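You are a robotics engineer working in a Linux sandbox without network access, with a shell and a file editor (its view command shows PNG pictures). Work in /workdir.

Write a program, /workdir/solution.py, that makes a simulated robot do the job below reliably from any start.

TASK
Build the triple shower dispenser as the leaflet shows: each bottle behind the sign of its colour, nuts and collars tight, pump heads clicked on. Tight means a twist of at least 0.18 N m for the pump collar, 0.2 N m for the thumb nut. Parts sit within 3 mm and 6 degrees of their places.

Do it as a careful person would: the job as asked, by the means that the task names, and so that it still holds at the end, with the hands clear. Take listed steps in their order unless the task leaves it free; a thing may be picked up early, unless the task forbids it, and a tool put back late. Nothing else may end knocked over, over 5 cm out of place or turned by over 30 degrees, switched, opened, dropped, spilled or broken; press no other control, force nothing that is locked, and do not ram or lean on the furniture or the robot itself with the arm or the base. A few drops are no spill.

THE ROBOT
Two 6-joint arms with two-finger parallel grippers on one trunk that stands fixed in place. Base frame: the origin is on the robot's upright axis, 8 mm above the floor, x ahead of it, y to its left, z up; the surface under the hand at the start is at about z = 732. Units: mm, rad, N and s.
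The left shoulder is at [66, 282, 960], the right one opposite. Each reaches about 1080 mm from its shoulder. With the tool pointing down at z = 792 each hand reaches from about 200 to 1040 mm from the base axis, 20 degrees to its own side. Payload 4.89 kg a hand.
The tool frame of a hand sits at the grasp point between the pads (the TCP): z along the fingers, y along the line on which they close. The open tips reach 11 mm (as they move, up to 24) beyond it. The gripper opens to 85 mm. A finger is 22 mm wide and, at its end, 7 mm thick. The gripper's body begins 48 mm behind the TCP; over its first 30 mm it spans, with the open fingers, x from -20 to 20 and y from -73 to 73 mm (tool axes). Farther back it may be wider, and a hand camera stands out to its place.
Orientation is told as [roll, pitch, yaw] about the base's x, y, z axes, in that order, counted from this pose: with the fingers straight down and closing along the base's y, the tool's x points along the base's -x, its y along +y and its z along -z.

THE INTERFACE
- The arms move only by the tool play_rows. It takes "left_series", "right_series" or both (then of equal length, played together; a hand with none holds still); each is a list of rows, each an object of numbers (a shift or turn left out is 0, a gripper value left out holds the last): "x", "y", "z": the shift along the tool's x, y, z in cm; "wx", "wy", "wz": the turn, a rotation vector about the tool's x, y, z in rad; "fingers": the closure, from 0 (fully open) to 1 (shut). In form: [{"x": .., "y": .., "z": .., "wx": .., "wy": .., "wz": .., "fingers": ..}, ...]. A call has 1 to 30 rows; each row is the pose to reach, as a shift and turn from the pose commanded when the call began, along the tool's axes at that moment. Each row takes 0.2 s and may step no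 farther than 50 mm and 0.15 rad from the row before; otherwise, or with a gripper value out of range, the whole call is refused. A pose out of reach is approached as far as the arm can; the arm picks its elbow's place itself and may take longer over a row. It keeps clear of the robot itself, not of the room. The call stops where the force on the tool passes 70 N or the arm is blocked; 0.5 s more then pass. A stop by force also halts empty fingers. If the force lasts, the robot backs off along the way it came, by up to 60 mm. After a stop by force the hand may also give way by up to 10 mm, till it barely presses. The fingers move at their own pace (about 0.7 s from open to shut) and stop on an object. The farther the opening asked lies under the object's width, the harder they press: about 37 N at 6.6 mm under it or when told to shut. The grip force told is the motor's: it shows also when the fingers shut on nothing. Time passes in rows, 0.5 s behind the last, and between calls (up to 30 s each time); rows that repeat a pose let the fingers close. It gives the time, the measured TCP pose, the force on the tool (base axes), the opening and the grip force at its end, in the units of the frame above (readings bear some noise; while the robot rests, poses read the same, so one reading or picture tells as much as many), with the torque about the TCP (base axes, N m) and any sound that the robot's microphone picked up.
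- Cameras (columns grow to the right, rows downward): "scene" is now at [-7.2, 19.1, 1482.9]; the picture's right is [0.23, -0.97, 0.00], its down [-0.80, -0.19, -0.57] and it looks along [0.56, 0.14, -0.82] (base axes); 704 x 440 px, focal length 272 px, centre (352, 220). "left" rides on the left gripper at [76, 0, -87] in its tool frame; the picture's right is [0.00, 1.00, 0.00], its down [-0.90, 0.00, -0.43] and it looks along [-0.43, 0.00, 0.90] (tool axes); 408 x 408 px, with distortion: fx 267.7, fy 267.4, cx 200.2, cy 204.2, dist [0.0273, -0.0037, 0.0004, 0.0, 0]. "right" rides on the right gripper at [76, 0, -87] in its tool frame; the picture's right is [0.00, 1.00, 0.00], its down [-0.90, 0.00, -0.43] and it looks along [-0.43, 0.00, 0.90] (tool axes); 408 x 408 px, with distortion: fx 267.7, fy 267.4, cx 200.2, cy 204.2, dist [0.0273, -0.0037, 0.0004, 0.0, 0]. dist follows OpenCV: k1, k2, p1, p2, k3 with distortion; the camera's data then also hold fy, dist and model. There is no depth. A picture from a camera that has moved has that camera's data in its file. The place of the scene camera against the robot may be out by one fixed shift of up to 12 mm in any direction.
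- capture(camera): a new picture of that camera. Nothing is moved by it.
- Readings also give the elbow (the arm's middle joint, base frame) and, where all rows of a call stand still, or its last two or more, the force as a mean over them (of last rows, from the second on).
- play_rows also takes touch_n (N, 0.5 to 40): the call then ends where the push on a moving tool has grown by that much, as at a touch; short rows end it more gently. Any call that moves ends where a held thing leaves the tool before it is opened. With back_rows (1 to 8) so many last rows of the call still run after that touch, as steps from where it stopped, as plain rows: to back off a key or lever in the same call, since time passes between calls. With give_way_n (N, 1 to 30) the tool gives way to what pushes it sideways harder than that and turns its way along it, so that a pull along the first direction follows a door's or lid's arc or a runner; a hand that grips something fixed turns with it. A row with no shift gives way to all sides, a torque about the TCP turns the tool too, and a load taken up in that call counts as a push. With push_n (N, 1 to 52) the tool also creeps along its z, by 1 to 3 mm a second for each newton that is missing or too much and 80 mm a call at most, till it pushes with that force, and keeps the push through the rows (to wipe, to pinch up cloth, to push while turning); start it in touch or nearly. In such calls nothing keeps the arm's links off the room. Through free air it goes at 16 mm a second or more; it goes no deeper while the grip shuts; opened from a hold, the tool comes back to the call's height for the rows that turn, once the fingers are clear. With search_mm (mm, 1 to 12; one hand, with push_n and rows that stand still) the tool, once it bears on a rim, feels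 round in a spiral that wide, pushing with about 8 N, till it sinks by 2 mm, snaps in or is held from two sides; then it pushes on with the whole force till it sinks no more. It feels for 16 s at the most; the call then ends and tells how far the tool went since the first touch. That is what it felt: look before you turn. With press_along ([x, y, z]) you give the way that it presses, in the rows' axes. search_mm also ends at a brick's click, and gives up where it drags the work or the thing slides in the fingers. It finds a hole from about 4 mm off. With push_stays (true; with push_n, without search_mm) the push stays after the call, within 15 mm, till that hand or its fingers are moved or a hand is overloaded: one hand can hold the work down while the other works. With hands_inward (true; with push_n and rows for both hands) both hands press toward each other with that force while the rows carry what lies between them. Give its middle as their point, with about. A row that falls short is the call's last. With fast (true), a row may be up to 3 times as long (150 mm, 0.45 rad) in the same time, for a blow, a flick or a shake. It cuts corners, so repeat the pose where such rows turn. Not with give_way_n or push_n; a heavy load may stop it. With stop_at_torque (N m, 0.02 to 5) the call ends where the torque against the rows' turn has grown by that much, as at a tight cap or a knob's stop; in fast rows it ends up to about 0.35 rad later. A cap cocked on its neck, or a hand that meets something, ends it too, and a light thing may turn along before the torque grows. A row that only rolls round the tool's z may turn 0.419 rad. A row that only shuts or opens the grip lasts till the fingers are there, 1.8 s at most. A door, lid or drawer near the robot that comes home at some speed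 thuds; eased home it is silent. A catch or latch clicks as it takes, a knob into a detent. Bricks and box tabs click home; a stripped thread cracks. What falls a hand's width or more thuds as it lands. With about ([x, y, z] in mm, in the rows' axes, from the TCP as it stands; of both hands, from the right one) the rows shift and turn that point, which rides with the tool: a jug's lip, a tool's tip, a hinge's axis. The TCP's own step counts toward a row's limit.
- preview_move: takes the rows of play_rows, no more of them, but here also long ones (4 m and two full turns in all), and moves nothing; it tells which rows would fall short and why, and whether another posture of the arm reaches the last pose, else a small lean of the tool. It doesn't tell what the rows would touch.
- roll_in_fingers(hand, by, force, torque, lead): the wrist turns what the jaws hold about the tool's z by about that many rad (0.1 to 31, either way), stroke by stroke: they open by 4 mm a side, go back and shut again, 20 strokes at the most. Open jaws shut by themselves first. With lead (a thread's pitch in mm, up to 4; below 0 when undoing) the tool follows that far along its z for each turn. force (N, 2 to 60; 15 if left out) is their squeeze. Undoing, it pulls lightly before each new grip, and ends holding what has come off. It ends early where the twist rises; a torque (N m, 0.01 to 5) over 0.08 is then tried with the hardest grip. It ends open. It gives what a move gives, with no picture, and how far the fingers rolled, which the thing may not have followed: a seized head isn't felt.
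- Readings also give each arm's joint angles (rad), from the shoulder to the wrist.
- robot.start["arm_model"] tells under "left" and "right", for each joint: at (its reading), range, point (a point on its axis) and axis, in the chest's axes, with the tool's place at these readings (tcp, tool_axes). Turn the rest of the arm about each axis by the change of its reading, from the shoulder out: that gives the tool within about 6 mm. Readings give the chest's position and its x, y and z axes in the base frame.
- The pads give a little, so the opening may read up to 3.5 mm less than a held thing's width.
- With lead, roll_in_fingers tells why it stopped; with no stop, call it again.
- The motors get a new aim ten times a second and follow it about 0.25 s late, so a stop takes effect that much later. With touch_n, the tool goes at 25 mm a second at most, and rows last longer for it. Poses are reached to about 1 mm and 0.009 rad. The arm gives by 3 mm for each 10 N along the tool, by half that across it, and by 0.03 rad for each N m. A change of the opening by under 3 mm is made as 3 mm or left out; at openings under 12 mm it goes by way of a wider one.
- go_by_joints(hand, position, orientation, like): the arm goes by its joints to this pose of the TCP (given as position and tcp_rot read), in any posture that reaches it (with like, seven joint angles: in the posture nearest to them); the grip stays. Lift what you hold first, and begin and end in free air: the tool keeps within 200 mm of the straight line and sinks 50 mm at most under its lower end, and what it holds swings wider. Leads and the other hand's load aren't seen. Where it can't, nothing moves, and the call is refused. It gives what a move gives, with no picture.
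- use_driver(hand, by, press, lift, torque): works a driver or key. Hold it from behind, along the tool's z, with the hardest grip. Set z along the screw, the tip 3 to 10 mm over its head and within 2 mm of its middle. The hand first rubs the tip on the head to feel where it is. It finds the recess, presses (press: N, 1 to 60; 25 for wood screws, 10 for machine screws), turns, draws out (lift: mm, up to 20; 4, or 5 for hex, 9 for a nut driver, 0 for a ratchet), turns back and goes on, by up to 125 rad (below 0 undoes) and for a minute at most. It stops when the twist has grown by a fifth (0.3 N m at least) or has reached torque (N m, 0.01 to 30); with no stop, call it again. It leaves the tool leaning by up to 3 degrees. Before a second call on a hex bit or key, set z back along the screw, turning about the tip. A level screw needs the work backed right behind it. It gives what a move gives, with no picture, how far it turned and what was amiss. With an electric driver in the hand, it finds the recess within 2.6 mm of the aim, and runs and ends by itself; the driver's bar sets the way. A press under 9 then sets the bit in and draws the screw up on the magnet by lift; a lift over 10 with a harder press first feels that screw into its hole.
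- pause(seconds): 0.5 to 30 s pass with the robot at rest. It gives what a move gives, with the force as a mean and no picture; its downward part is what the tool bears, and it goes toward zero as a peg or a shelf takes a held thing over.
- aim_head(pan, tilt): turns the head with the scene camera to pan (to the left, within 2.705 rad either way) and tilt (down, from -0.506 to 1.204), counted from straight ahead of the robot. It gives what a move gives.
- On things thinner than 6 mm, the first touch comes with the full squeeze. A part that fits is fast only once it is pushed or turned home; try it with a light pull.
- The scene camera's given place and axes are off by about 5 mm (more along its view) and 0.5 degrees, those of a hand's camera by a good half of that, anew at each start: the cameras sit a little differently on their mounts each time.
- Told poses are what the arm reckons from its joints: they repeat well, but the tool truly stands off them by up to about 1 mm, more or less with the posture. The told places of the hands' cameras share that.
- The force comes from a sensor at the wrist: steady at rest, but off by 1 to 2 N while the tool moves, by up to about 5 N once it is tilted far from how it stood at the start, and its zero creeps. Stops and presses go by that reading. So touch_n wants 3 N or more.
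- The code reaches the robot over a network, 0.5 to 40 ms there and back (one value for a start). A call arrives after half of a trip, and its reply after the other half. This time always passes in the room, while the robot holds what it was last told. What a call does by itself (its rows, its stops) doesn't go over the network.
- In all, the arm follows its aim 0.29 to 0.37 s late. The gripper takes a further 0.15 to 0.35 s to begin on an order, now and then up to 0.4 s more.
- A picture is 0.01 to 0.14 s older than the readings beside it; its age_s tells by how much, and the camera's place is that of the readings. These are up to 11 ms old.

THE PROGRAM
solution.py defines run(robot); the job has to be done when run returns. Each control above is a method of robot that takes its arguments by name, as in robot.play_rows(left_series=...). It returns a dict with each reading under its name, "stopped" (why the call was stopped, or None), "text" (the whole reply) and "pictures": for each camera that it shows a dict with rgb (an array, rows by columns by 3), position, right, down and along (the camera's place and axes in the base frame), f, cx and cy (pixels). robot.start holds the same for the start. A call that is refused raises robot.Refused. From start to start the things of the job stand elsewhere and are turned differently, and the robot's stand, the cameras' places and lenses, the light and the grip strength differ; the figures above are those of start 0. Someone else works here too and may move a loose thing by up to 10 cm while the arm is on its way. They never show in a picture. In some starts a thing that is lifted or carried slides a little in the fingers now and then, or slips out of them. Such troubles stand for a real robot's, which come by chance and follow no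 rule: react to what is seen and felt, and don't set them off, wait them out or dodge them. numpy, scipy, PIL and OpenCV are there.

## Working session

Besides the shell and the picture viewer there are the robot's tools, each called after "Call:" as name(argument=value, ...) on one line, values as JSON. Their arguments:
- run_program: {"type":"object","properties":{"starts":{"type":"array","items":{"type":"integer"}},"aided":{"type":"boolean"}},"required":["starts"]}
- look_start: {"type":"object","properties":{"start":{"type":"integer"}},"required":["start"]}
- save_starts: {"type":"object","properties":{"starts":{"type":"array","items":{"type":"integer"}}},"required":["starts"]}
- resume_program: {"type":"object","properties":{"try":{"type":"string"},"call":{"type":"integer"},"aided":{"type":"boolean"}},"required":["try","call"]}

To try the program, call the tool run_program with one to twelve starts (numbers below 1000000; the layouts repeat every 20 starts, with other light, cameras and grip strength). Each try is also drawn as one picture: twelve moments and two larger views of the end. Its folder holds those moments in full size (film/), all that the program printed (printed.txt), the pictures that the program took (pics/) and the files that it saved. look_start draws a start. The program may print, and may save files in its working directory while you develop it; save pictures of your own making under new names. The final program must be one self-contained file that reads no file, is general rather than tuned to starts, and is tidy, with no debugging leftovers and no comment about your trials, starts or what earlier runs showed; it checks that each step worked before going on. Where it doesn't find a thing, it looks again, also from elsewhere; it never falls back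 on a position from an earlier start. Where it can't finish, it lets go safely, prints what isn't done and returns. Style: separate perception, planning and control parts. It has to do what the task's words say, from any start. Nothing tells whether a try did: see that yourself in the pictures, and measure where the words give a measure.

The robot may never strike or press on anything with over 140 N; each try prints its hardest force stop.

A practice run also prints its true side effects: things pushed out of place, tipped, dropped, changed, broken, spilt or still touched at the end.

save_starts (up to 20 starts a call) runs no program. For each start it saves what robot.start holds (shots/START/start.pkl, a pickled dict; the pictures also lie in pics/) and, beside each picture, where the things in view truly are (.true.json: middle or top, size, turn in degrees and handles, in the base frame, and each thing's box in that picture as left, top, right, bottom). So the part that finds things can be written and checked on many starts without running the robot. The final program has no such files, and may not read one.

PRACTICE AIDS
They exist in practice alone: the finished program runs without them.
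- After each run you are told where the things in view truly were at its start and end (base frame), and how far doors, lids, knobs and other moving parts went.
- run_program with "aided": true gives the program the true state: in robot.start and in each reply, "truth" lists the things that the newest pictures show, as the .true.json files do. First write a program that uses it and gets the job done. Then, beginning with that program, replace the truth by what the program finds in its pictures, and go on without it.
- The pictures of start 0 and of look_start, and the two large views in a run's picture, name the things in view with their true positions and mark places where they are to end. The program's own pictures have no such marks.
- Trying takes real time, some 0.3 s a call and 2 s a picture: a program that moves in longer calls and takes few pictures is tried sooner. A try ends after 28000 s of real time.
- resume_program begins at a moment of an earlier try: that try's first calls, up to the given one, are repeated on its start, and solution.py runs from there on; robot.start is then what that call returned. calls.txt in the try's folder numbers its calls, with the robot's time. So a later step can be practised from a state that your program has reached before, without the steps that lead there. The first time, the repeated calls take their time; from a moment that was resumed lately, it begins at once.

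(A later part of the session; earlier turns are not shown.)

```bash
cd /workdir && cat src/10_geometry.py src/20_models.py; cat dev/x_board.py
```

```text
import copy
import functools
import itertools
from typing import NamedTuple

import cv2
import numpy as np
from scipy.spatial import ConvexHull
from scipy.spatial.transform import Rotation

# =============================================================================
# GEOMETRY: poses are 4 x 4 matrices, lengths are in mm
# =============================================================================
PI = np.pi
UP = np.array([0.0, 0.0, 1.0])
SIDES = ("left", "right")


def pose(position=(0, 0, 0), axes=None):
    frame = np.eye(4)
    frame[:3, 3] = position
    if axes is not None:
        frame[:3, :3] = axes
    return frame


def shift(x=0.0, y=0.0, z=0.0):
    return pose((x, y, z))


def raised(frame, height):
    return shift(z=height) @ frame


def turn(axis, angle):
    """A turn about the x (0), y (1) or z (2) axis."""
    frame = np.eye(4)
    i, j = (axis + 1) % 3, (axis + 2) % 3
    frame[i, i] = frame[j, j] = np.cos(angle)
    frame[j, i], frame[i, j] = np.sin(angle), -np.sin(angle)
    return frame


def inverse(frame):
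    return pose(-frame[:3, :3].T @ frame[:3, 3], frame[:3, :3].T)


def apply(frame, points):
    return np.asarray(points, float) @ frame[:3, :3].T + frame[:3, 3]


def nudged(frame, move=(0, 0, 0), spin=(0, 0, 0), about=None):
    """The frame after a shift and a turn (about its origin or a point) in base axes."""
    axes = Rotation.from_rotvec(spin).as_matrix()
    about = frame[:3, 3] if about is None else np.asarray(about, float)
    return pose(about + axes @ (frame[:3, 3] - about) + move, axes @ frame[:3, :3])


def difference(start, end):
    """The shift and the rotation vector, in base axes, that lead from one frame to another."""
    return end[:3, 3] - start[:3, 3], Rotation.from_matrix(end[:3, :3] @ start[:3, :3].T).as_rotvec()


def length(vector):
    return np.linalg.norm(vector, axis=-1)


def dot(a, b):
    return (a * b).sum(-1)


def unit(vector):
    return vector / np.maximum(length(vector), 1e-9)[..., None]


def wrap(angle):
    return (angle + PI) % (2 * PI) - PI


def bearing(vector):
    return np.arctan2(vector[..., 1], vector[..., 0])


def ring(radius, z, x=0.0, y=0.0, count=28):
    angles = np.arange(count) * 2 * PI / count
    return np.column_stack([x + radius * np.cos(angles), y + radius * np.sin(angles), np.full(count, z, float)])


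def rectangle(half_x, half_y, z, x=0.0, y=0.0, rounding=0.0):
    points = []
    for quarter, (sx, sy) in enumerate(((1, 1), (-1, 1), (-1, -1), (1, -1))):
        for angle in (quarter + np.linspace(0, 1, 5 if rounding else 1)) * PI / 2:
            points.append((x + sx * (half_x - rounding) + rounding * np.cos(angle),
                           y + sy * (half_y - rounding) + rounding * np.sin(angle), z))
    return np.array(points)


def block(half_x, half_y, low, high, x=0.0, y=0.0, rounding=0.0):
    return np.vstack([rectangle(half_x, half_y, z, x, y, rounding) for z in (low, high)])


def lathe(*profile, x=0.0, y=0.0):
    """The corners of an upright round body, from (radius, height) pairs."""
    return np.vstack([ring(radius, z, x, y) for radius, z in profile])


def rod(start, end, radius):
    start, end = np.array(start, float), np.array(end, float)
    axes = Rotation.align_vectors([unit(end - start)], [UP])[0].as_matrix()
    return np.vstack([ring(radius, 0, count=16) @ axes.T + point for point in (start, end)])


class Shape:
    """A union of convex solids, with sample points on every edge that a camera could see.

    Marks are closed lines on level faces, such as the rims of holes, each with the sign of its face's normal.
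    Hollows are convex spaces that are cut out of the solids.
    """

    def __init__(self, solids, marks=(), step=2.0, hollows=()):
        self.hollow = Shape(hollows, step=100.0) if hollows else None
        self.corners = np.vstack(solids)
        self.middle = (self.corners.min(0) + self.corners.max(0)) / 2
        self.half = np.ptp(self.corners, axis=0) / 2
        self.radius = length(self.corners - self.middle).max()
        planes, edges = [], []
        for index, corners in enumerate(solids):
            hull = ConvexHull(corners)
            planes.append(np.unique(hull.equations.round(5), axis=0))
            normals = hull.equations[:, :3]
            for face, corner in itertools.product(range(len(normals)), range(3)):
                other = hull.neighbors[face, corner]
                if other > face and normals[face] @ normals[other] < 0.99999:
                    start, end = corners[np.delete(hull.simplices[face], corner)]
                    edges.append((start, end, normals[face], normals[other], index))
        for line, sign in marks:
            edges += [(start, end, sign * UP, sign * UP, -1) for start, end in zip(line, np.roll(line, 1, 0))]
        self.planes = np.vstack(planes).astype(np.float32)
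        self.first_plane = np.cumsum([0] + [len(p) for p in planes[:-1]])
        rows = []
        for start, end, normal_a, normal_b, index in edges:
            size = length(end - start)
            count = max(1, round(size / step))
            rows += [np.r_[start + (end - start) * (i + 0.5) / count, (end - start) / size, normal_a, normal_b,
                           size / count, index] for i in range(count)]
        rows = np.array(rows)
        inside = self.depths(rows[:, :3]) < 0.02
        inside[np.arange(len(rows)), rows[:, 13].astype(int)] = False
        rows = rows[~inside.any(1) | (rows[:, 13] < 0)]
        self.points, self.tangents, self.normal_a, self.normal_b = np.split(rows[:, :12], 4, axis=1)
        self.sizes, self.owner = rows[:, 12], rows[:, 13].astype(int)
        self.sharp = ((self.normal_a * self.normal_b).sum(1) < 0.45) | (self.owner < 0)
        points = np.vstack([self.corners, self.points] + [corners.mean(0) for corners in solids])
        points = points[self.distances(points) < 0.5]
        self.sparse = points[np.unique((points / 4).round(), axis=0, return_index=True)[1]]

    def depths(self, points):
        """How far each point lies outside each solid (below zero: inside)."""
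        return np.maximum.reduceat(points @ self.planes[:, :3].T + self.planes[:, 3], self.first_plane, axis=1)

    def distances(self, points):
        outside = self.depths(points).min(1)
        return np.maximum(outside, -self.hollow.distances(points)) if self.hollow else outside

    def spans(self, eye, points, margin):
        """Where the line from the eye to each point enters and leaves each solid, grown by the margin."""
        at_eye = (self.planes[:, :3] @ eye + self.planes[:, 3] - margin).astype(np.float32)
        slope = (points - eye).astype(np.float32) @ self.planes[:, :3].T
        slope[slope == 0] = 1e-9
        crossing = -at_eye / slope
        enters = np.maximum.reduceat(np.where(slope < 0, crossing, 0), self.first_plane, axis=1)
        leaves = np.minimum.reduceat(np.where(slope > 0, crossing, 1), self.first_plane, axis=1)
        return enters, leaves

    def hides(self, eye, points, margin=-0.05):
        """Whether the shape stands between the eye and each point."""
        enters, leaves = self.spans(eye, points, margin)
        hidden = enters < leaves
        if self.hollow:
            first, last = self.hollow.spans(eye, points, -margin)
            hidden &= ~((first[:, None] <= enters[..., None]) & (last[:, None] >= leaves[..., None])).any(2)
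        return hidden.any(1)


# =============================================================================
# MODELS: the kit's parts at their nominal size (the true size is measured), and the gripper
# =============================================================================
# The stand's frame lies on the table under its middle; its front, with the signs, is toward -y.
PLATE, PITCH, ROW_Y, TRAY_Y, SIGN_Y = 10.0, 66.0, 34.0, -26.2, -62.0
POST_X, POST_SHOULDER, POST_TOP = 122.0, 103.0, 123.5
FENCE_TOP, SLOT_TOP, POCKET_TOP = 11.5, 18.2, 33.1
BOTTLE_TOP, BAR_TOP, FLANGE, INSERT_TOP = 118.0, 5.0, 100.7, 134.0
COLOUR_ORDER = ("blue", "yellow", "green")


def shaft(rim, floor):
    """The space under and just over an opening."""
    return np.vstack([rim + 25 * UP, rim * (1, 1, 0) + floor * UP])


def tray_shape():
    body, rim = [rectangle(99.7, 15.9, 20, rounding=5), rectangle(99, 15, 0, rounding=5)], rectangle(96.9, 13.1, 20, rounding=2)
    return Shape([np.vstack(body)], [(rim, 1)], hollows=[shaft(rim, 2.5)])


def stand_shape():
    solids = [block(140, 71.8, 0, 8.2), block(103.8, 18.8, 7, FENCE_TOP, y=TRAY_Y)]
    marks = [(rectangle(102.2, 17.3, FENCE_TOP, y=TRAY_Y), 1)]
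    for x in (-PITCH, 0, PITCH):
        solids += [block(30, 30, 7, POCKET_TOP, x, ROW_Y), block(28.6, 5.6, 7, SLOT_TOP, x, SIGN_Y)]
        marks += [(rectangle(26.7, 26.7, POCKET_TOP, x, ROW_Y), 1), (rectangle(26.1, 3.1, SLOT_TOP, x, SIGN_Y), 1)]
    for x in (-POST_X, POST_X):
        solids += [lathe((7.25, 7), (7.25, POST_SHOULDER), x=x, y=ROW_Y),
                   lathe((3.6, POST_SHOULDER - 1), (3.6, POST_TOP), x=x, y=ROW_Y)]
    return Shape(solids, marks, 3.0, [shaft(rim, PLATE) for rim, _ in marks])


def bottle_shape():
    body = [rectangle(half, half, z, rounding=rounding) for half, z, rounding in
            ((22.5, 0, 5.8), (24.7, 2.2, 8), (24.7, 84, 8), (22.9, 87.1, 6.5), (19.5, 88.5, 2))]
    return Shape([np.vstack(body), lathe((12.3, 87), (12.3, BOTTLE_TOP - 0.2))], [(ring(9.2, BOTTLE_TOP - 0.2), 1)])


def bar_shape():
    holes = [(15.1, x) for x in (-PITCH, 0, PITCH)] + [(4.7, x) for x in (-POST_X, POST_X)]
    return Shape([block(137.9, 21.7, 0, BAR_TOP)],
                 [(ring(radius, z, x), sign) for radius, x in holes for z, sign in ((BAR_TOP, 1), (0, -1))])


SHAPES = {
    "stand": stand_shape(),
    "bottle": bottle_shape(),
    "bar": bar_shape(),
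    "tray": tray_shape(),
    "sign": Shape([block(24.9, 2, 0, 28)], step=1.0),
    "nut": Shape([lathe((13, 5), (13, 16)), lathe((8, 0), (8, 6))], [(ring(4.15, 16), 1), (ring(4.15, 0), -1)], 1.0),
    "collar": Shape([lathe((15.9, 0), (15.9, 17))], [(ring(7.85, 17), 1), (ring(13, 0), -1)], 1.0),
    "insert": Shape([lathe((12.05, FLANGE), (12.05, FLANGE + 2)), lathe((7.65, FLANGE + 1), (7.65, 116)),
                     lathe((3.95, 115), (3.95, INSERT_TOP)), lathe((2.3, 64), (7, 73), (7, FLANGE + 1)),
                     lathe((2.3, 0), (2.3, 65))], step=1.5),
    "head": Shape([lathe((11.8, 15.5), (11.8, 22.5), (10.8, 23.5)), lathe((9.2, 0), (9.2, 17)),
                   rod((0, -8, 18.4), (0, -46.4, 18.4), 3.1), rod((0, -44.9, 18.9), (0, -51, 11.6), 3.1)], step=1.0),
    "rack": Shape([block(89, 17, 97.7, 109.2), block(89, 32, 0, 5.8), block(4, 17, 5, 99, -85), block(4, 17, 5, 99, 85)]),
    "holder": Shape([block(100, 20, 0, 5.8), block(100, 3.2, 4, 15, y=5.9), block(100, 3.2, 4, 15, y=-5.9)]),
    "board": Shape([block(86, 32, 0, 10)]),
    "trestle": Shape([block(99, 6, 0, 5), block(5, 32, 0, 15, -99), block(5, 32, 0, 15, 99)]),
    "leaflet": Shape([np.vstack([rectangle(212, 2, 0), rectangle(212, 2, 272, y=140)])], step=8.0),
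}

PAINT_OF = {"stand": "dark", "collar": "dark", "head": "dark", "pads": "dark", "nut": "yellow",
            "rack": "wood", "holder": "wood", "board": "wood", "trestle": "wood",
            "tray": "pale", "bar": "pale", "insert": "pale", "leaflet": "pale"}
# In how many turns about its own axis a part looks the same.
ANY_TURN = 24
SYMMETRY = {"tray": 2, "sign": 2, "bottle": 4, "bar": 2, "nut": ANY_TURN, "insert": ANY_TURN, "collar": ANY_TURN, "head": 1}
# The fixtures in which parts wait, with their places there.
SEATS = {"sign": ("holder", [(x + dx, 0, 5.5) for x in (-68, 0, 68) for dx in (-7, 0, 7)]),
         "insert": ("rack", [(x, 0, 8.5) for x in (-55, 0, 55)])}
NESTED = ({"insert", "rack"}, {"insert", "bottle"}, {"insert", "bar"}, {"insert", "collar"}, {"insert", "head"},
          {"bar", "stand"}, {"bar", "bottle"}, {"bar", "trestle"}, {"head", "board"}, {"nut", "stand"}, {"collar", "bottle"})
# How a part may rest: the direction of its own frame that points down, and the height of what bears it.
RESTS = {
    "tray": [(-UP, 0), ((0, 1, -0.045), 0), (UP, 0)],
    "sign": [(-UP, 5.5), ((0, 1, 0), 0), (-UP, 0)],
    "bottle": [(-UP, 0), ((1, 0, 0), 0)],
    "bar": [(-UP, 15.6), (-UP, 0)],
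    "nut": [(-UP, 0), (UP, 0), ((1, 0, 0), 0)],
    "collar": [(-UP, 0), (UP, 0), ((1, 0, 0), 0)],
    "insert": [((1, 0, -0.097), 0)],
    "head": [(-UP, 10.4), ((0, -0.38, -1), 10), ((0, -0.38, -1), 0), (UP, 0), ((1, -0.2, -0.17), 0), ((-1, -0.2, -0.17), 0)],
}


def alike(kind, frame):
    """The frames in which a part looks as it does in the given one."""
    return [frame @ turn(2, angle) for angle in np.linspace(0, 2 * PI, SYMMETRY.get(kind, 1), endpoint=False)]


class Thing:
    """A part or a fixture at its place."""

    def __init__(self, kind, frame, scale, colour=None, shape=None):
        self.kind, self.frame, self.scale, self.colour = kind, frame, scale, colour
        self.shape = shape or SHAPES[kind]

    def __str__(self):
        return f"{self.colour} {self.kind}" if self.colour in COLOUR_ORDER else self.kind

    def at(self, frame):
        return Thing(self.kind, frame, self.scale, self.colour, self.shape)

    @property
    def paint(self):
        return self.colour or PAINT_OF[self.kind]

    @property
    def position(self):
        return self.frame[:3, 3]

    @property
    def pivot(self):
        return self.to_base(self.shape.middle)

    @property
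    def heights(self):
        """The heights of the lowest and the highest point."""
        heights = self.shape.corners @ self.frame[2, :3] * self.scale + self.frame[2, 3]
        return heights.min(), heights.max()

    def to_base(self, points):
        return apply(self.frame, np.asarray(points) * self.scale)

    def to_local(self, points):
        return apply(inverse(self.frame), points) / self.scale

    def place(self, x=0.0, y=0.0, z=0.0):
        """The frame at a point of the model."""
        return self.frame @ pose(np.array([x, y, z]) * self.scale)

    def resting(self, down, height):
        """The thing over the origin, with that direction of its own pointing down and its lowest point at the height."""
        thing = self.at(pose(axes=Rotation.align_vectors([-UP], [down])[0].as_matrix()))
        return self.at(shift(*-thing.pivot[:2], height - thing.heights[0]) @ thing.frame)

    def distance_to(self, points, cap=20.0):
        """The least distance to the points (below zero: one lies inside), where it is less than the cap."""
        local = self.to_local(points)
        local = local[(abs(local - self.shape.middle) < self.shape.half + cap).all(1)]
        return min(cap, self.shape.distances(local).min() * self.scale) if len(local) else cap

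    def gap(self, other, cap=20.0):
        beyond = np.maximum(abs(self.to_local(other.pivot) - self.shape.middle) - self.shape.half, 0)
        if length(beyond) * self.scale > other.shape.radius * other.scale + cap:
            return cap
        return min(a.distance_to(b.to_base(b.shape.sparse), cap) for a, b in ((self, other), (other, self)))

    def hides(self, eye, points):
        sight, to_middle = unit(points - eye), self.pivot - eye
        near = length(np.cross(sight, to_middle)) < self.shape.radius * self.scale
        if near.any():
            near[near] = self.shape.hides(self.to_local(eye), self.to_local((points - 1.5 * sight)[near]), 0.3)
        return near


def tip_depth(opening):
    """How far the finger tips reach beyond the TCP."""
    return np.sqrt(57.2 ** 2 - (opening / 2 - 5.6) ** 2) - 32.7


def fingers_and_palm(opening):
    """Convex solids in the tool frame."""
    half, tip = opening / 2, tip_depth(opening)
    finger = [block(11, 3.7, tip - 37, tip, y=half + 3.7),
              block(7.5, 3, tip - 40, tip - 6, y=half + 10),
              np.vstack([block(19.5, 6, tip - 48, tip - 38, y=half + 7.3), block(19.5, 6, -82, -76, y=12.7)]),
              np.vstack([block(14, 12, tip - 56, tip - 43, y=half + 20),
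                         block(14, 12, -74 - 0.4 * half, -62 - 0.4 * half, y=50 + 0.2 * half)])]
    palm = np.vstack([rectangle(15, 21, -48), rectangle(17, 42, -78)])
    return finger + [corners * (1, -1, 1) for corners in finger] + [palm]


@functools.cache
def hand_shape(opening):
    wrist = [block(17, 42, -101, -77), np.vstack([ring(42, z, count=12) for z in (-290, -100)])]
    camera = np.vstack([block(17, 16, -113, -83, x=76), block(4, 8, -124, -112, x=36)])
    return Shape(fingers_and_palm(opening) + wrist + [camera, block(12, 19, -118, -83, x=-41)], step=5.0)


def hand(tool, opening):
    return Thing("hand", tool, 1.0, shape=hand_shape(2 * round(opening / 2)))



def shot(arm,tag):
    D.stack.append(tag); v=arm.look(); D.stack.pop(); return v
_feel=Arm.feel
def feel(s,move,force=4.):
    a=s.tool; r=_feel(s,move,force); T('    feel',force,r,dd(a,s.tool),s.force,'low %.1f'%(hand(s.tool,s.opening).heights[0]-D.b.scene.level),s.stopped[:150]); return r
Arm.feel=feel
MODES={'A':(.03,.26,8,.15),'B':(.03,.3,4,.15),'C':(.015,.26,8,.1),'E':(.03,.13,4,.3)}
def _run(robot):
    b=D.b=Builder(robot); steps=leaflet_steps(); b.explore(); sc=b.scene
    step=Step('head',steps[-3].place,13,8.3); seed=int(robot.start['pictures']['left']['rgb'].sum())
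    for n,at in enumerate([(406,-339),(409,-280)]):
        part=min(sc.all('head'),key=lambda t:length(t.position[:2]-at)); board=b.locate_board(part); out=[]; lost=0
        for k in range(4):
            try: move=b.plan(part,step); arm=move.arm; b.sight(part,move); break
            except Trouble: pass
        for k in range(8):
          try:
            mode='ABCE'[(k+seed)%4]; tilt,amp,per,rise=MODES[mode]
            v=shot(arm,'sight'); fit(part,[v],ON_TABLE,sc.besides(part),WIDE); fit(board,[v],ON_TABLE,sc.besides(board),WIDE)
            if k==0: peg=board.to_local(part.position)
            b.grip(arm,part,move.grasp); start=arm.aim; f0=part.frame; p=part.position+5*UP
            toward=unit(board.frame[:3,:3]@np.array([-peg[0]*(abs(peg[0])>30),-peg[1],0]))
            def test():
                arm.line(raised(start,25),5.); v=shot(arm,'lift'); arm.line(raised(start,35)@turn(2,.1)); w=shot(arm,'shift'); arm.line(raised(start,20)); return share_carried(part,v,w)>.2,[v,w]
            stuck,vs=test()
            if stuck:
                lost=0; arm.line(start,3.,touch_n=4); N=int((12+130*tilt*(n==0))/rise)//per*per
                arm.play([nudged(nudged(start,(1+i*rise)*UP,tilt*np.cross(UP,toward),p),spin=amp*np.arcsin(np.sin(i*2*PI/per))/(PI/2)*UP,about=p) for i in range(0,N+1)],**({'fast':True} if mode=='B' else {}))
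                stuck,vs=test(); out.append(mode+'-+'[int(stuck)])
            else: out.append('p-'); lost+=1
            if not stuck: y0=board.frame; fit(board,vs,ON_TABLE,sc.besides(board),WIDE); start=nudged(start,(board.to_base(peg)-f0[:3,3])*(1,1,0)); arm.line(raised(start,18)); out[-1]+='[%.0f]'%np.degrees(difference(y0,board.frame)[1][2])
            if lost==2 or k==7 and not stuck: break
            arm.line(start,3.,touch_n=4)
            if arm.aim[2,3]>start[2,3]+3: arm.push_down(6,search_mm=5)
            out[-1]+='(%.0f)'%(arm.tool[2,3]-start[2,3]); f1=part.frame
            b.withdraw(arm); part.frame=raised(f1,f0[2,3]-f1[2,3])
          except Trouble: b.recover(); out.append('!')
        T('@@',n,*out)
        if arm.load: g=f0.copy(); g[:3,3]=(520,-400-70*n,sc.level); arm.line(raised(arm.aim,20)); b.set_down(arm,g,10)
    step=steps[3]
    part=b.find(step,None); move=b.plan(part,step); arm=move.arm; b.pick(part,move)
    g=shift(405,-75,sc.level+3)@turn(2,-1.27)@turn(0,.3); b.carry(arm,raised(g,50)); arm.line(g@inverse(arm.hold),touch_n=5); arm.fingers(30); b.withdraw(arm)
    b.do(step,part)
ATTEMPTS=3
_fg=Arm.fingers
def fingers(s,o):
    _fg(s,o)
    if o==0 and D.focus and D.focus.kind=='sign': shot(s,'shut'); T('@ shut',s.side,s.opening,s.force,len(D.log)-1)
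Arm.fingers=fingers
```

```bash
cd /workdir && cat src/30_vision.py src/40_search.py | head -c 29000
```

```text
# =============================================================================
# PERCEPTION: the models' edges are matched with edges in the hand cameras' pictures
# =============================================================================
NEARBY = np.array([3, 3, 0, 0, 0, 0.03])
ON_TABLE = np.array([20, 20, 0, 0, 0, 0.5])
UPRIGHT = np.array([20, 20, 10, 0, 0, 0.5])
ANY_WAY = np.array([20, 20, 10, 0.3, 0.3, 0.5])
WIDE, MEDIUM, FINE = (20, 14, 10, 7, 5, 3, 2, 2), (8, 5, 3, 2, 2), (3, 2, 2)
PAINTS = ("dark", "blue", "green", "yellow", "wood", "pale")


class Calibration:
    """How a hand's camera truly sits on its mount, and how far the hand stands off its told place."""

    def __init__(self):
        self.mount, self.offset = np.eye(4), np.eye(4)


class View:
    """A picture from a hand camera, with the places of the camera and of its hand."""

    def __init__(self, picture, told_tool, opening, calibration):
        self.picture, self.told_tool, self.opening, self.calibration = picture, told_tool, opening, calibration
        axes = np.column_stack([picture[key] for key in ("right", "down", "along")])
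        self.told = pose(picture["position"], Rotation.from_matrix(axes).as_matrix())
        self.focal = np.array([picture["f"], picture.get("fy", picture["f"])])
        self.centre = np.array([picture["cx"], picture["cy"]])
        self.distortion = np.array(picture.get("dist", np.zeros(5)), float)
        self.mask_gripper()

    def mask_gripper(self):
        self.clear = np.zeros(self.rgb.shape[:2], np.uint8)
        self.clear[3:-3, 3:-3] = 1
        for corners in fingers_and_palm(self.opening):
            outline = cv2.convexHull(self.project(apply(self.tool, corners))[0].round().astype(np.int32))
            cv2.fillConvexPoly(self.clear, outline, 0)
            cv2.polylines(self.clear, [outline], True, 0, 5)
        black = np.median(self.rgb[self.clear == 0], axis=0) + 3
        self.white = black / black.mean() * np.percentile(self.rgb[self.clear > 0].mean(1), 80)

    @property
    def rgb(self):
        return np.asarray(self.picture["rgb"], np.float32)

    @property
    def camera(self):
        return self.calibration.offset @ self.told @ self.calibration.mount

    @property
    def tool(self):
        return self.calibration.offset @ self.told_tool

    @property
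    def eye(self):
        return self.camera[:3, 3]

    def project(self, points):
        """Pixels and depths of points given in the base frame."""
        local = apply(inverse(self.camera), points)
        flat = local[..., :2] / np.maximum(local[..., 2:], 5.0)
        return self._distort(flat) * self.focal + self.centre, local[..., 2]

    def _distort(self, flat):
        k1, k2, p1, p2, k3 = self.distortion
        x, y = flat[..., 0], flat[..., 1]
        r2 = np.minimum(x * x + y * y, 2.0)
        radial = 1 + r2 * (k1 + r2 * (k2 + r2 * k3))
        return np.stack([x * radial + 2 * p1 * x * y + p2 * (r2 + 2 * x * x),
                         y * radial + p1 * (r2 + 2 * y * y) + 2 * p2 * x * y], -1)

    def sees(self, pixels):
        """Whether pixels lie in the picture and off the gripper."""
        columns = np.clip(pixels[..., 0].round().astype(int), 0, self.clear.shape[1] - 1)
        rows = np.clip(pixels[..., 1].round().astype(int), 0, self.clear.shape[0] - 1)
        return self.clear[rows, columns] > 0

    def tones(self):
        """The picture with its hues smoothed and strengthened."""
        grey = self.rgb.mean(2, keepdims=True)
        return grey + 2.6 * cv2.GaussianBlur(self.rgb - grey, (0, 0), 0.8)

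    def paints(self):
        """How well each pixel suits each paint, from 0 to 255. The gripper gives the white balance."""
        red, green, blue = np.moveaxis(np.log((cv2.GaussianBlur(self.rgb, (0, 0), 0.7) + 3) / self.white), -1, 0)
        warm, gold, light = red - green, green - blue, (red + green + blue) / 3
        grey = ramp(np.hypot(warm, gold), 0.42, 0.27)
        paints = (grey * ramp(light, -0.3, -0.6),
                  ramp(warm + gold, -0.2, -0.4) * ramp(gold, 0, -0.1),
                  ramp(warm, -0.15, -0.3) * ramp(gold, -0.05, 0.1),
                  ramp(2 * gold - warm, 0.4, 0.7) * ramp(warm, -0.15, -0.05),
                  ramp(warm + gold, 0.25, 0.45) * ramp(warm, 0.02, 0.12),
                  grey * ramp(light, -0.9, -0.55))
        return {name: (255 * paint).astype(np.uint8) for name, paint in zip(PAINTS, paints)}

    def painted(self, paint, pixels):
        return sample(self.paints[paint], pixels) / np.float32(255)


def ramp(value, zero, one):
    return np.clip((value - zero) / (one - zero), 0, 1)


def sample(image, pixels):
    pixels = np.asarray(pixels, np.float32)
    return cv2.remap(image, pixels[..., 0], pixels[..., 1], cv2.INTER_LINEAR, borderMode=cv2.BORDER_REPLICATE)


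class Outline:
    """The edge points of a thing that one view shows."""

    def __init__(self, thing, view, others=(), masked=True):
        shape, eye = thing.shape, thing.to_local(view.eye)
        sight = eye - shape.points
        front_a, front_b = (sight * shape.normal_a).sum(1) > 0, (sight * shape.normal_b).sum(1) > 0
        index = np.flatnonzero((front_a != front_b) | (shape.sharp & front_a))
        points = thing.to_base(shape.points[index])
        pixels, depth = view.project(points)
        keep = (depth > 20) & (view.sees(pixels) if masked else True)
        if keep.any():
            keep[keep] = ~shape.hides(eye, shape.points[index[keep]])
        for other in others:
            if other is not thing and keep.any():
                keep[keep] = ~other.hides(view.eye, points[keep])
        index, points, pixels, depth = index[keep], points[keep], pixels[keep], depth[keep]
        axes = thing.frame[:3, :3]
        along = view.project(points + 0.5 * shape.tangents[index] @ axes.T)[0] - pixels
        normals = unit(along)[:, ::-1] * (1, -1)
        outward = view.project(points + 0.5 * (shape.normal_a + shape.normal_b)[index] @ axes.T)[0] - pixels
        self.normals = normals * np.where((normals * outward).sum(1) < 0, -1, 1)[:, None]
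        self.index, self.points, self.pixels, self.depth = index, points, pixels, depth
        self.thing, self.view, self.rim = thing, view, (front_a != front_b)[index]
        self.sizes = 2 * length(along) * shape.sizes[index] * thing.scale

    def gradients(self):
        """How many pixels each point moves along its normal for a shift of 1 mm along each base axis."""
        flat = (self.pixels - self.view.centre) / self.view.focal
        local = np.column_stack([self.normals, -(self.normals * flat).sum(1)])
        return (local * self.view.focal[0] / self.depth[:, None]) @ self.view.camera[:3, :3].T

    def match(self, reach):
        """For each point the best edge within reach: its offset (pixels), its strength, and how well its paints suit."""
        if not len(self.points):
            return np.zeros((3, 0))
        steps = np.arange(-np.ceil(2 * reach) - 5, np.ceil(2 * reach) + 6) / 2
        line = self.pixels[:, None] + steps[:, None] * self.normals[:, None]
        aside = (self.normals[:, ::-1] * (1, -1))[:, None]
        tones = sum(sample(self.view.tones, line[:, 2:-2] + way * aside) for way in (-1.8, 0, 1.8)) / 3
        strength = length(tones[:, 4:] - tones[:, :-4]) / np.sqrt(3)
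        before, here, after = strength[:, :-2], strength[:, 1:-1], strength[:, 2:]
        steps = steps[5:-5]
        worth = np.sqrt(here) * np.exp(-0.7 * (steps / reach) ** 2) * ((here >= before) & (here > after))
        suits = np.ones_like(worth)
        if reach > 3:
            paint = self.view.painted(self.thing.paint, line)
            suits = 0.12 + 0.88 * self.rim[:, None] * paint[:, :-10] * (1 - 0.8 * paint[:, 10:])
        worth = worth * suits
        best = np.arange(len(worth)), worth.argmax(1)
        bend = np.maximum(2 * here[best] - before[best] - after[best], 1e-6)
        offsets = steps[best[1]] + np.clip(0.25 * (after[best] - before[best]) / bend, -0.25, 0.25)
        return offsets, here[best] * (worth[best] > 0), suits[best]

    def evidence(self, reach):
        """The offsets to the picture's edges, with a robust weight for each."""
        offsets, strength, suits = self.match(reach)
        trust = suits * strength ** 2 / (strength ** 2 + 10.0 ** 2) / (1 + (offsets / (0.38 * reach)) ** 2)
        return offsets, trust * self.sizes * np.where(self.rim, 1.0, 0.5)


def fit(thing, views, freedom, others=(), reaches=MEDIUM, axes=None, riders=()):
    """Moves a thing, with all that rides on it, onto its edges in the views.

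    The freedom tells how far it may be off, in mm and rad, along and about the given axes (else the base's).
    """
    axes = np.eye(3) if axes is None else axes
    freedom, moved = np.asarray(freedom, float), np.zeros(6)
    for reach in reaches:
        normal, pull = np.eye(6), -moved
        pivot = thing.pivot
        for view, member in itertools.product(views, (thing, *riders)):
            outline = Outline(member, view, others)
            offsets, weights = outline.evidence(reach)
            gradients = outline.gradients()
            rows = np.hstack([gradients @ axes, np.cross(outline.points - pivot, gradients) @ axes]) * freedom
            normal = normal + 0.5 * rows.T @ (rows * weights[:, None])
            pull = pull + 0.5 * rows.T @ (weights * offsets)
        step = np.linalg.solve(normal, pull)
        moved = moved + step
        move, spin = (step * freedom).reshape(2, 3) @ axes.T
        if SYMMETRY.get(thing.kind) == ANY_TURN:
            spin = spin - thing.frame[:3, 2] * (thing.frame[:3, 2] @ spin)
        for member in (thing, *riders):
            member.frame = nudged(member.frame, move, spin, pivot)
    return agreement(thing, views, others, riders)


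def agreement(thing, views, others=(), riders=()):
    """The share of a thing's visible outline that lies on edges in the pictures."""
    found, total = 0.0, 10.0
    for view, member in itertools.product(views, (thing, *riders)):
        outline = Outline(member, view, others)
        offsets, strength, _ = outline.match(2.5)
        sizes, spread = outline.sizes * np.where(outline.rim, 1.0, 0.3), np.hypot(0.8, 0.4 * view.focal[0] / outline.depth)
        found += sizes @ (np.clip(strength / 6 - 0.3, 0, 1) * np.exp(-0.5 * (offsets / spread) ** 2))
        total += sizes.sum()
    return found / total


# =============================================================================
# PERCEPTION: searching the table, and calibrating the cameras
# =============================================================================
DIRECTIONS = 8


def likeness(thing, views, others=()):
    """How well a thing's outline and paint agree with the views, from 0 to 1."""
    found, total = 0.0, 1e-6
    for view in views:
        outline = Outline(thing, view, others)
        if outline.rim.any():
            inside = [(outline.pixels - way * outline.normals)[outline.rim] for way in (2, 4)]
            found += outline.sizes[outline.rim] @ view.painted(thing.paint, inside).max(0)
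            total += outline.sizes[outline.rim].sum()
    return agreement(thing, views, others) * ramp(found / total, 0.0, 0.5)


class Chart:
    """Maps of a part of the table at several heights: edges by direction, and paints, merged from several views."""

    def __init__(self, views, level, low, high, cell):
        self.views, self.level, self.low, self.cell = views, level, np.array(low, float), cell
        self.size = np.ceil((np.array(high) - low) / cell).astype(int)
        self.margin = round(120 / cell)
        self.features = [self._features(view) for view in views]
        self.layers = {}

    def _features(self, view):
        """The weighted maps of what one view shows of the table, and the cell at their corner."""
        xs, ys = (self.low[i] + self.cell * np.arange(-self.margin, self.size[i] + self.margin) for i in (0, 1))
        points = np.stack(np.broadcast_arrays(xs, ys[:, None], self.level), -1)
        pixels, depth = view.project(points)
        shown = cv2.erode((view.sees(pixels) & (depth > 30)).astype(np.uint8), None)
        left, top, width, height = cv2.boundingRect(shown)
        points, pixels, shown = (image[top:top + height + 1, left:left + width + 1] for image in (points, pixels, shown))
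        rgb = sample(cv2.GaussianBlur(view.rgb, (0, 0), 0.7), pixels)
        tone = np.log(rgb + 0.25 * view.white.astype(np.float32))
        tone = 2 * tone - tone.mean(2, keepdims=True)
        dx, dy = cv2.Sobel(tone, -1, 1, 0, scale=0.25), cv2.Sobel(tone, -1, 0, 1, scale=0.25)
        xx, xy, yy = ((a * b).mean(2) for a, b in ((dx, dx), (dx, dy), (dy, dy)))
        angles = np.arange(DIRECTIONS, dtype=np.float32) * 2 * PI / DIRECTIONS
        edges = ((xx - yy)[..., None] * np.cos(angles) + 2 * xy[..., None] * np.sin(angles))
        edges = np.maximum(edges / (xx + yy + 0.06 ** 2)[..., None], 0) ** 2
        edges = 0.5 * edges + 0.5 * cv2.dilate(edges, None)
        weight = shown * ((view.eye[2] - self.level) / length(points - view.eye) ** 2 * 400) ** 3
        maps = np.dstack([edges, *(view.painted(paint, pixels) for paint in PAINTS), np.ones_like(xx)])
        return maps * weight[..., None].astype(np.float32), np.array([left, top]) - self.margin

    def layer(self, height):
        height = 6 * round(height / 6)
        if height not in self.layers:
            total = 0
            for view, (features, corner) in zip(self.views, self.features):
                zoom = (view.eye[2] - self.level) / (view.eye[2] - self.level - height)
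                offset = (view.eye[:2] - self.low) / self.cell * (1 - zoom) - corner
                total += cv2.warpAffine(features, np.column_stack([np.eye(2) * zoom, offset]),
                                        self.size.tolist(), flags=cv2.INTER_LINEAR | cv2.WARP_INVERSE_MAP)
            total *= 255 / (total[..., -1:] + 0.002)
            maps = np.moveaxis(total[..., :-1], -1, 0).astype(np.uint8)
            maps[:, [0, -1]] = maps[:, :, [0, -1]] = 0
            self.layers[height] = maps
        return self.layers[height]

    def probes(self, thing, count=60):
        """Points on the thing's outline as seen from above, with their normals and a point just inside each."""
        shape, axes = thing.shape, thing.frame[:3, :3]
        up_a, up_b = shape.normal_a @ axes[2] > 0.05, shape.normal_b @ axes[2] > 0.05
        index = np.flatnonzero(((up_a != up_b) | (shape.sharp & up_a)) & (abs(shape.tangents @ axes[2]) < 0.95))
        index = index[~shape.hides(thing.to_local(thing.pivot + 3000 * UP), shape.points[index])]
        edges = np.cumsum(shape.sizes[index])
        index = index[np.searchsorted(edges, (np.arange(count) * 0.618 % 1) * edges[-1])]
        inside = shape.points[index] - 1.8 * (shape.normal_a + shape.normal_b)[index]
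        normals = bearing(shape.tangents[index] @ axes.T) + PI / 2
        return thing.to_base(shape.points[index]), normals, thing.to_base(inside), shape.owner[index] >= 0

    def candidates(self, thing, count):
        """The likeliest places of a thing that keeps its height and tilt, but may be anywhere and turned any way."""
        points, normals, insides, solid = self.probes(thing)
        middle = thing.pivot
        extent = length((points - middle)[:, :2]).max()
        paint = DIRECTIONS + PAINTS.index(thing.paint)
        first = np.argmax(solid)
        painted = self.layer(insides[first, 2] - self.level)[paint] > 50
        found = []
        for yaw in np.linspace(0, 2 * PI, int(np.ceil(2 * PI * extent / (1.6 * self.cell))), endpoint=False):
            spin = turn(2, yaw)[:2, :2] / self.cell
            direction = np.round((normals + yaw) / PI * DIRECTIONS).astype(int) % DIRECTIONS

            def lookup(point, channel):
                column, row = np.clip(cells + np.round(spin @ (point - middle)[:2]).astype(int), 0, self.size - 1).T
                return self.layer(point[2] - self.level)[channel, row, column] / 255

            cells = np.argwhere(painted & (self.layer(points[first, 2] - self.level)[direction[first]] > 25))[:, ::-1]
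            cells = cells - np.round(spin @ (points[first] - middle)[:2]).astype(int)
            edge_sum, paint_sum = np.zeros((2, len(cells)))
            for i in range(len(points)):
                edge_sum += lookup(points[i], direction[i])
                paint_sum += lookup(insides[i], paint) if solid[i] else 0
                if i in (7, 19, len(points) - 1):
                    best = np.argsort(-edge_sum * (paint_sum + 1))[:{7: 1500, 19: 200}.get(i, 8 * count)]
                    cells, edge_sum, paint_sum = cells[best], edge_sum[best], paint_sum[best]
            scores = edge_sum / len(points) * np.sqrt(paint_sum / solid.sum())
            found.append(np.column_stack([scores, self.low + cells * self.cell, np.full(len(cells), yaw)]))
        found, places = np.vstack(found), []
        while len(found) and len(places) < count:
            score, x, y, yaw = found[found[:, 0].argmax()]
            places.append((score, nudged(thing.frame, (x - middle[0], y - middle[1], 0), yaw * UP, middle)))
            found = found[(length(found[:, 1:3] - (x, y)) > 12)]
        return places


class Pads:
    """The edges of a hand's open finger pads, in a blend of several of its pictures that washes out the scene."""
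    SHAPE = Shape([block(11, 3.5, -25, 11, y=y) for y in (-46.05, 46.05)], step=1.0)

    def __init__(self, views):
        first, blend = views[0], np.percentile([view.rgb for view in views], 70, axis=0)
        self.view = View(dict(first.picture, rgb=blend), first.told_tool, first.opening, first.calibration)

    def outline(self):
        outline = Outline(Thing("pads", self.view.tool, 1.0, shape=self.SHAPE), self.view, masked=False)
        x, y, z = self.SHAPE.points[outline.index].T
        outline.sizes = outline.sizes * (outline.rim & (abs(y) < 43) & (z > -22) & ((abs(x) < 8) | (z < 8)))
        return outline

    def rough_mount(self):
        """Tries all shifts of the camera for the one that has the pads' outline dark inside and light outside."""
        def contrast(shifts):
            pixels = view.project(points - (shifts @ view.camera[:3, :3].T)[:, None])[0]
            return np.minimum(sample(light, pixels + 2 * normals) - sample(light, pixels - 2 * normals), 0.8).sum(1)

        view = self.view
        view.calibration.mount = np.eye(4)
        outline, light = self.outline(), np.log(view.rgb.mean(2) + 5)
        points, normals = outline.points[outline.sizes > 0], outline.normals[outline.sizes > 0]
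        shifts = np.array(list(itertools.product(np.arange(-10, 10.1, 0.8), repeat=3)))
        view.calibration.mount = pose(shifts[np.hstack([contrast(some) for some in np.split(shifts, 26)]).argmax()])


def calibrate(stand, views, pads, reaches):
    """Adjusts the stand's place and size, the cameras' mounts and the offset between the arms together."""
    freedom = np.r_[5, 5, 10, 0.1, 0.05, 1, 1, 1, np.tile([3, 3, 3, 0.007, 0.007, 0.007], 2)]
    hands = {pair.view.calibration: (sign, slice(first, first + 6)) for pair, sign, first in zip(pads, (1, -1), (8, 14))}
    for reach in reaches:
        normal, pull = np.eye(20), np.zeros(20)
        pull[5:8] = -pads[0].view.calibration.offset[:3, 3]
        for index, outline in enumerate([Outline(stand, view) for view in views] + [pair.outline() for pair in pads]):
            on_stand, view = index < len(views), outline.view
            offsets, weights = outline.evidence(reach if on_stand else min(reach, 3))
            gradients, axes, (sign, columns) = outline.gradients(), view.camera[:3, :3], hands[view.calibration]
            rows = np.zeros((len(offsets), 20))
            rows[:, columns] = -np.hstack([gradients @ axes, np.cross(outline.points - view.eye, gradients) @ axes])
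            if on_stand:
                levers = outline.points - stand.position
                rows[:, :8] = np.column_stack([gradients, np.cross(levers, gradients)[:, 2],
                                               (levers * gradients).sum(1), -sign * gradients])
            rows, weights = rows * freedom, weights * (1 if on_stand else 10)
            normal += rows.T @ (rows * weights[:, None])
            pull += rows.T @ (weights * offsets)
        step = np.linalg.solve(normal, pull) * freedom
        stand.frame = nudged(stand.frame, step[:3], step[3] * UP)
        stand.scale *= 1 + step[4]
        for calibration, (sign, columns) in hands.items():
            calibration.offset = nudged(calibration.offset, sign * step[5:8])
            calibration.mount = calibration.mount @ nudged(np.eye(4), *np.split(step[columns], 2))
```

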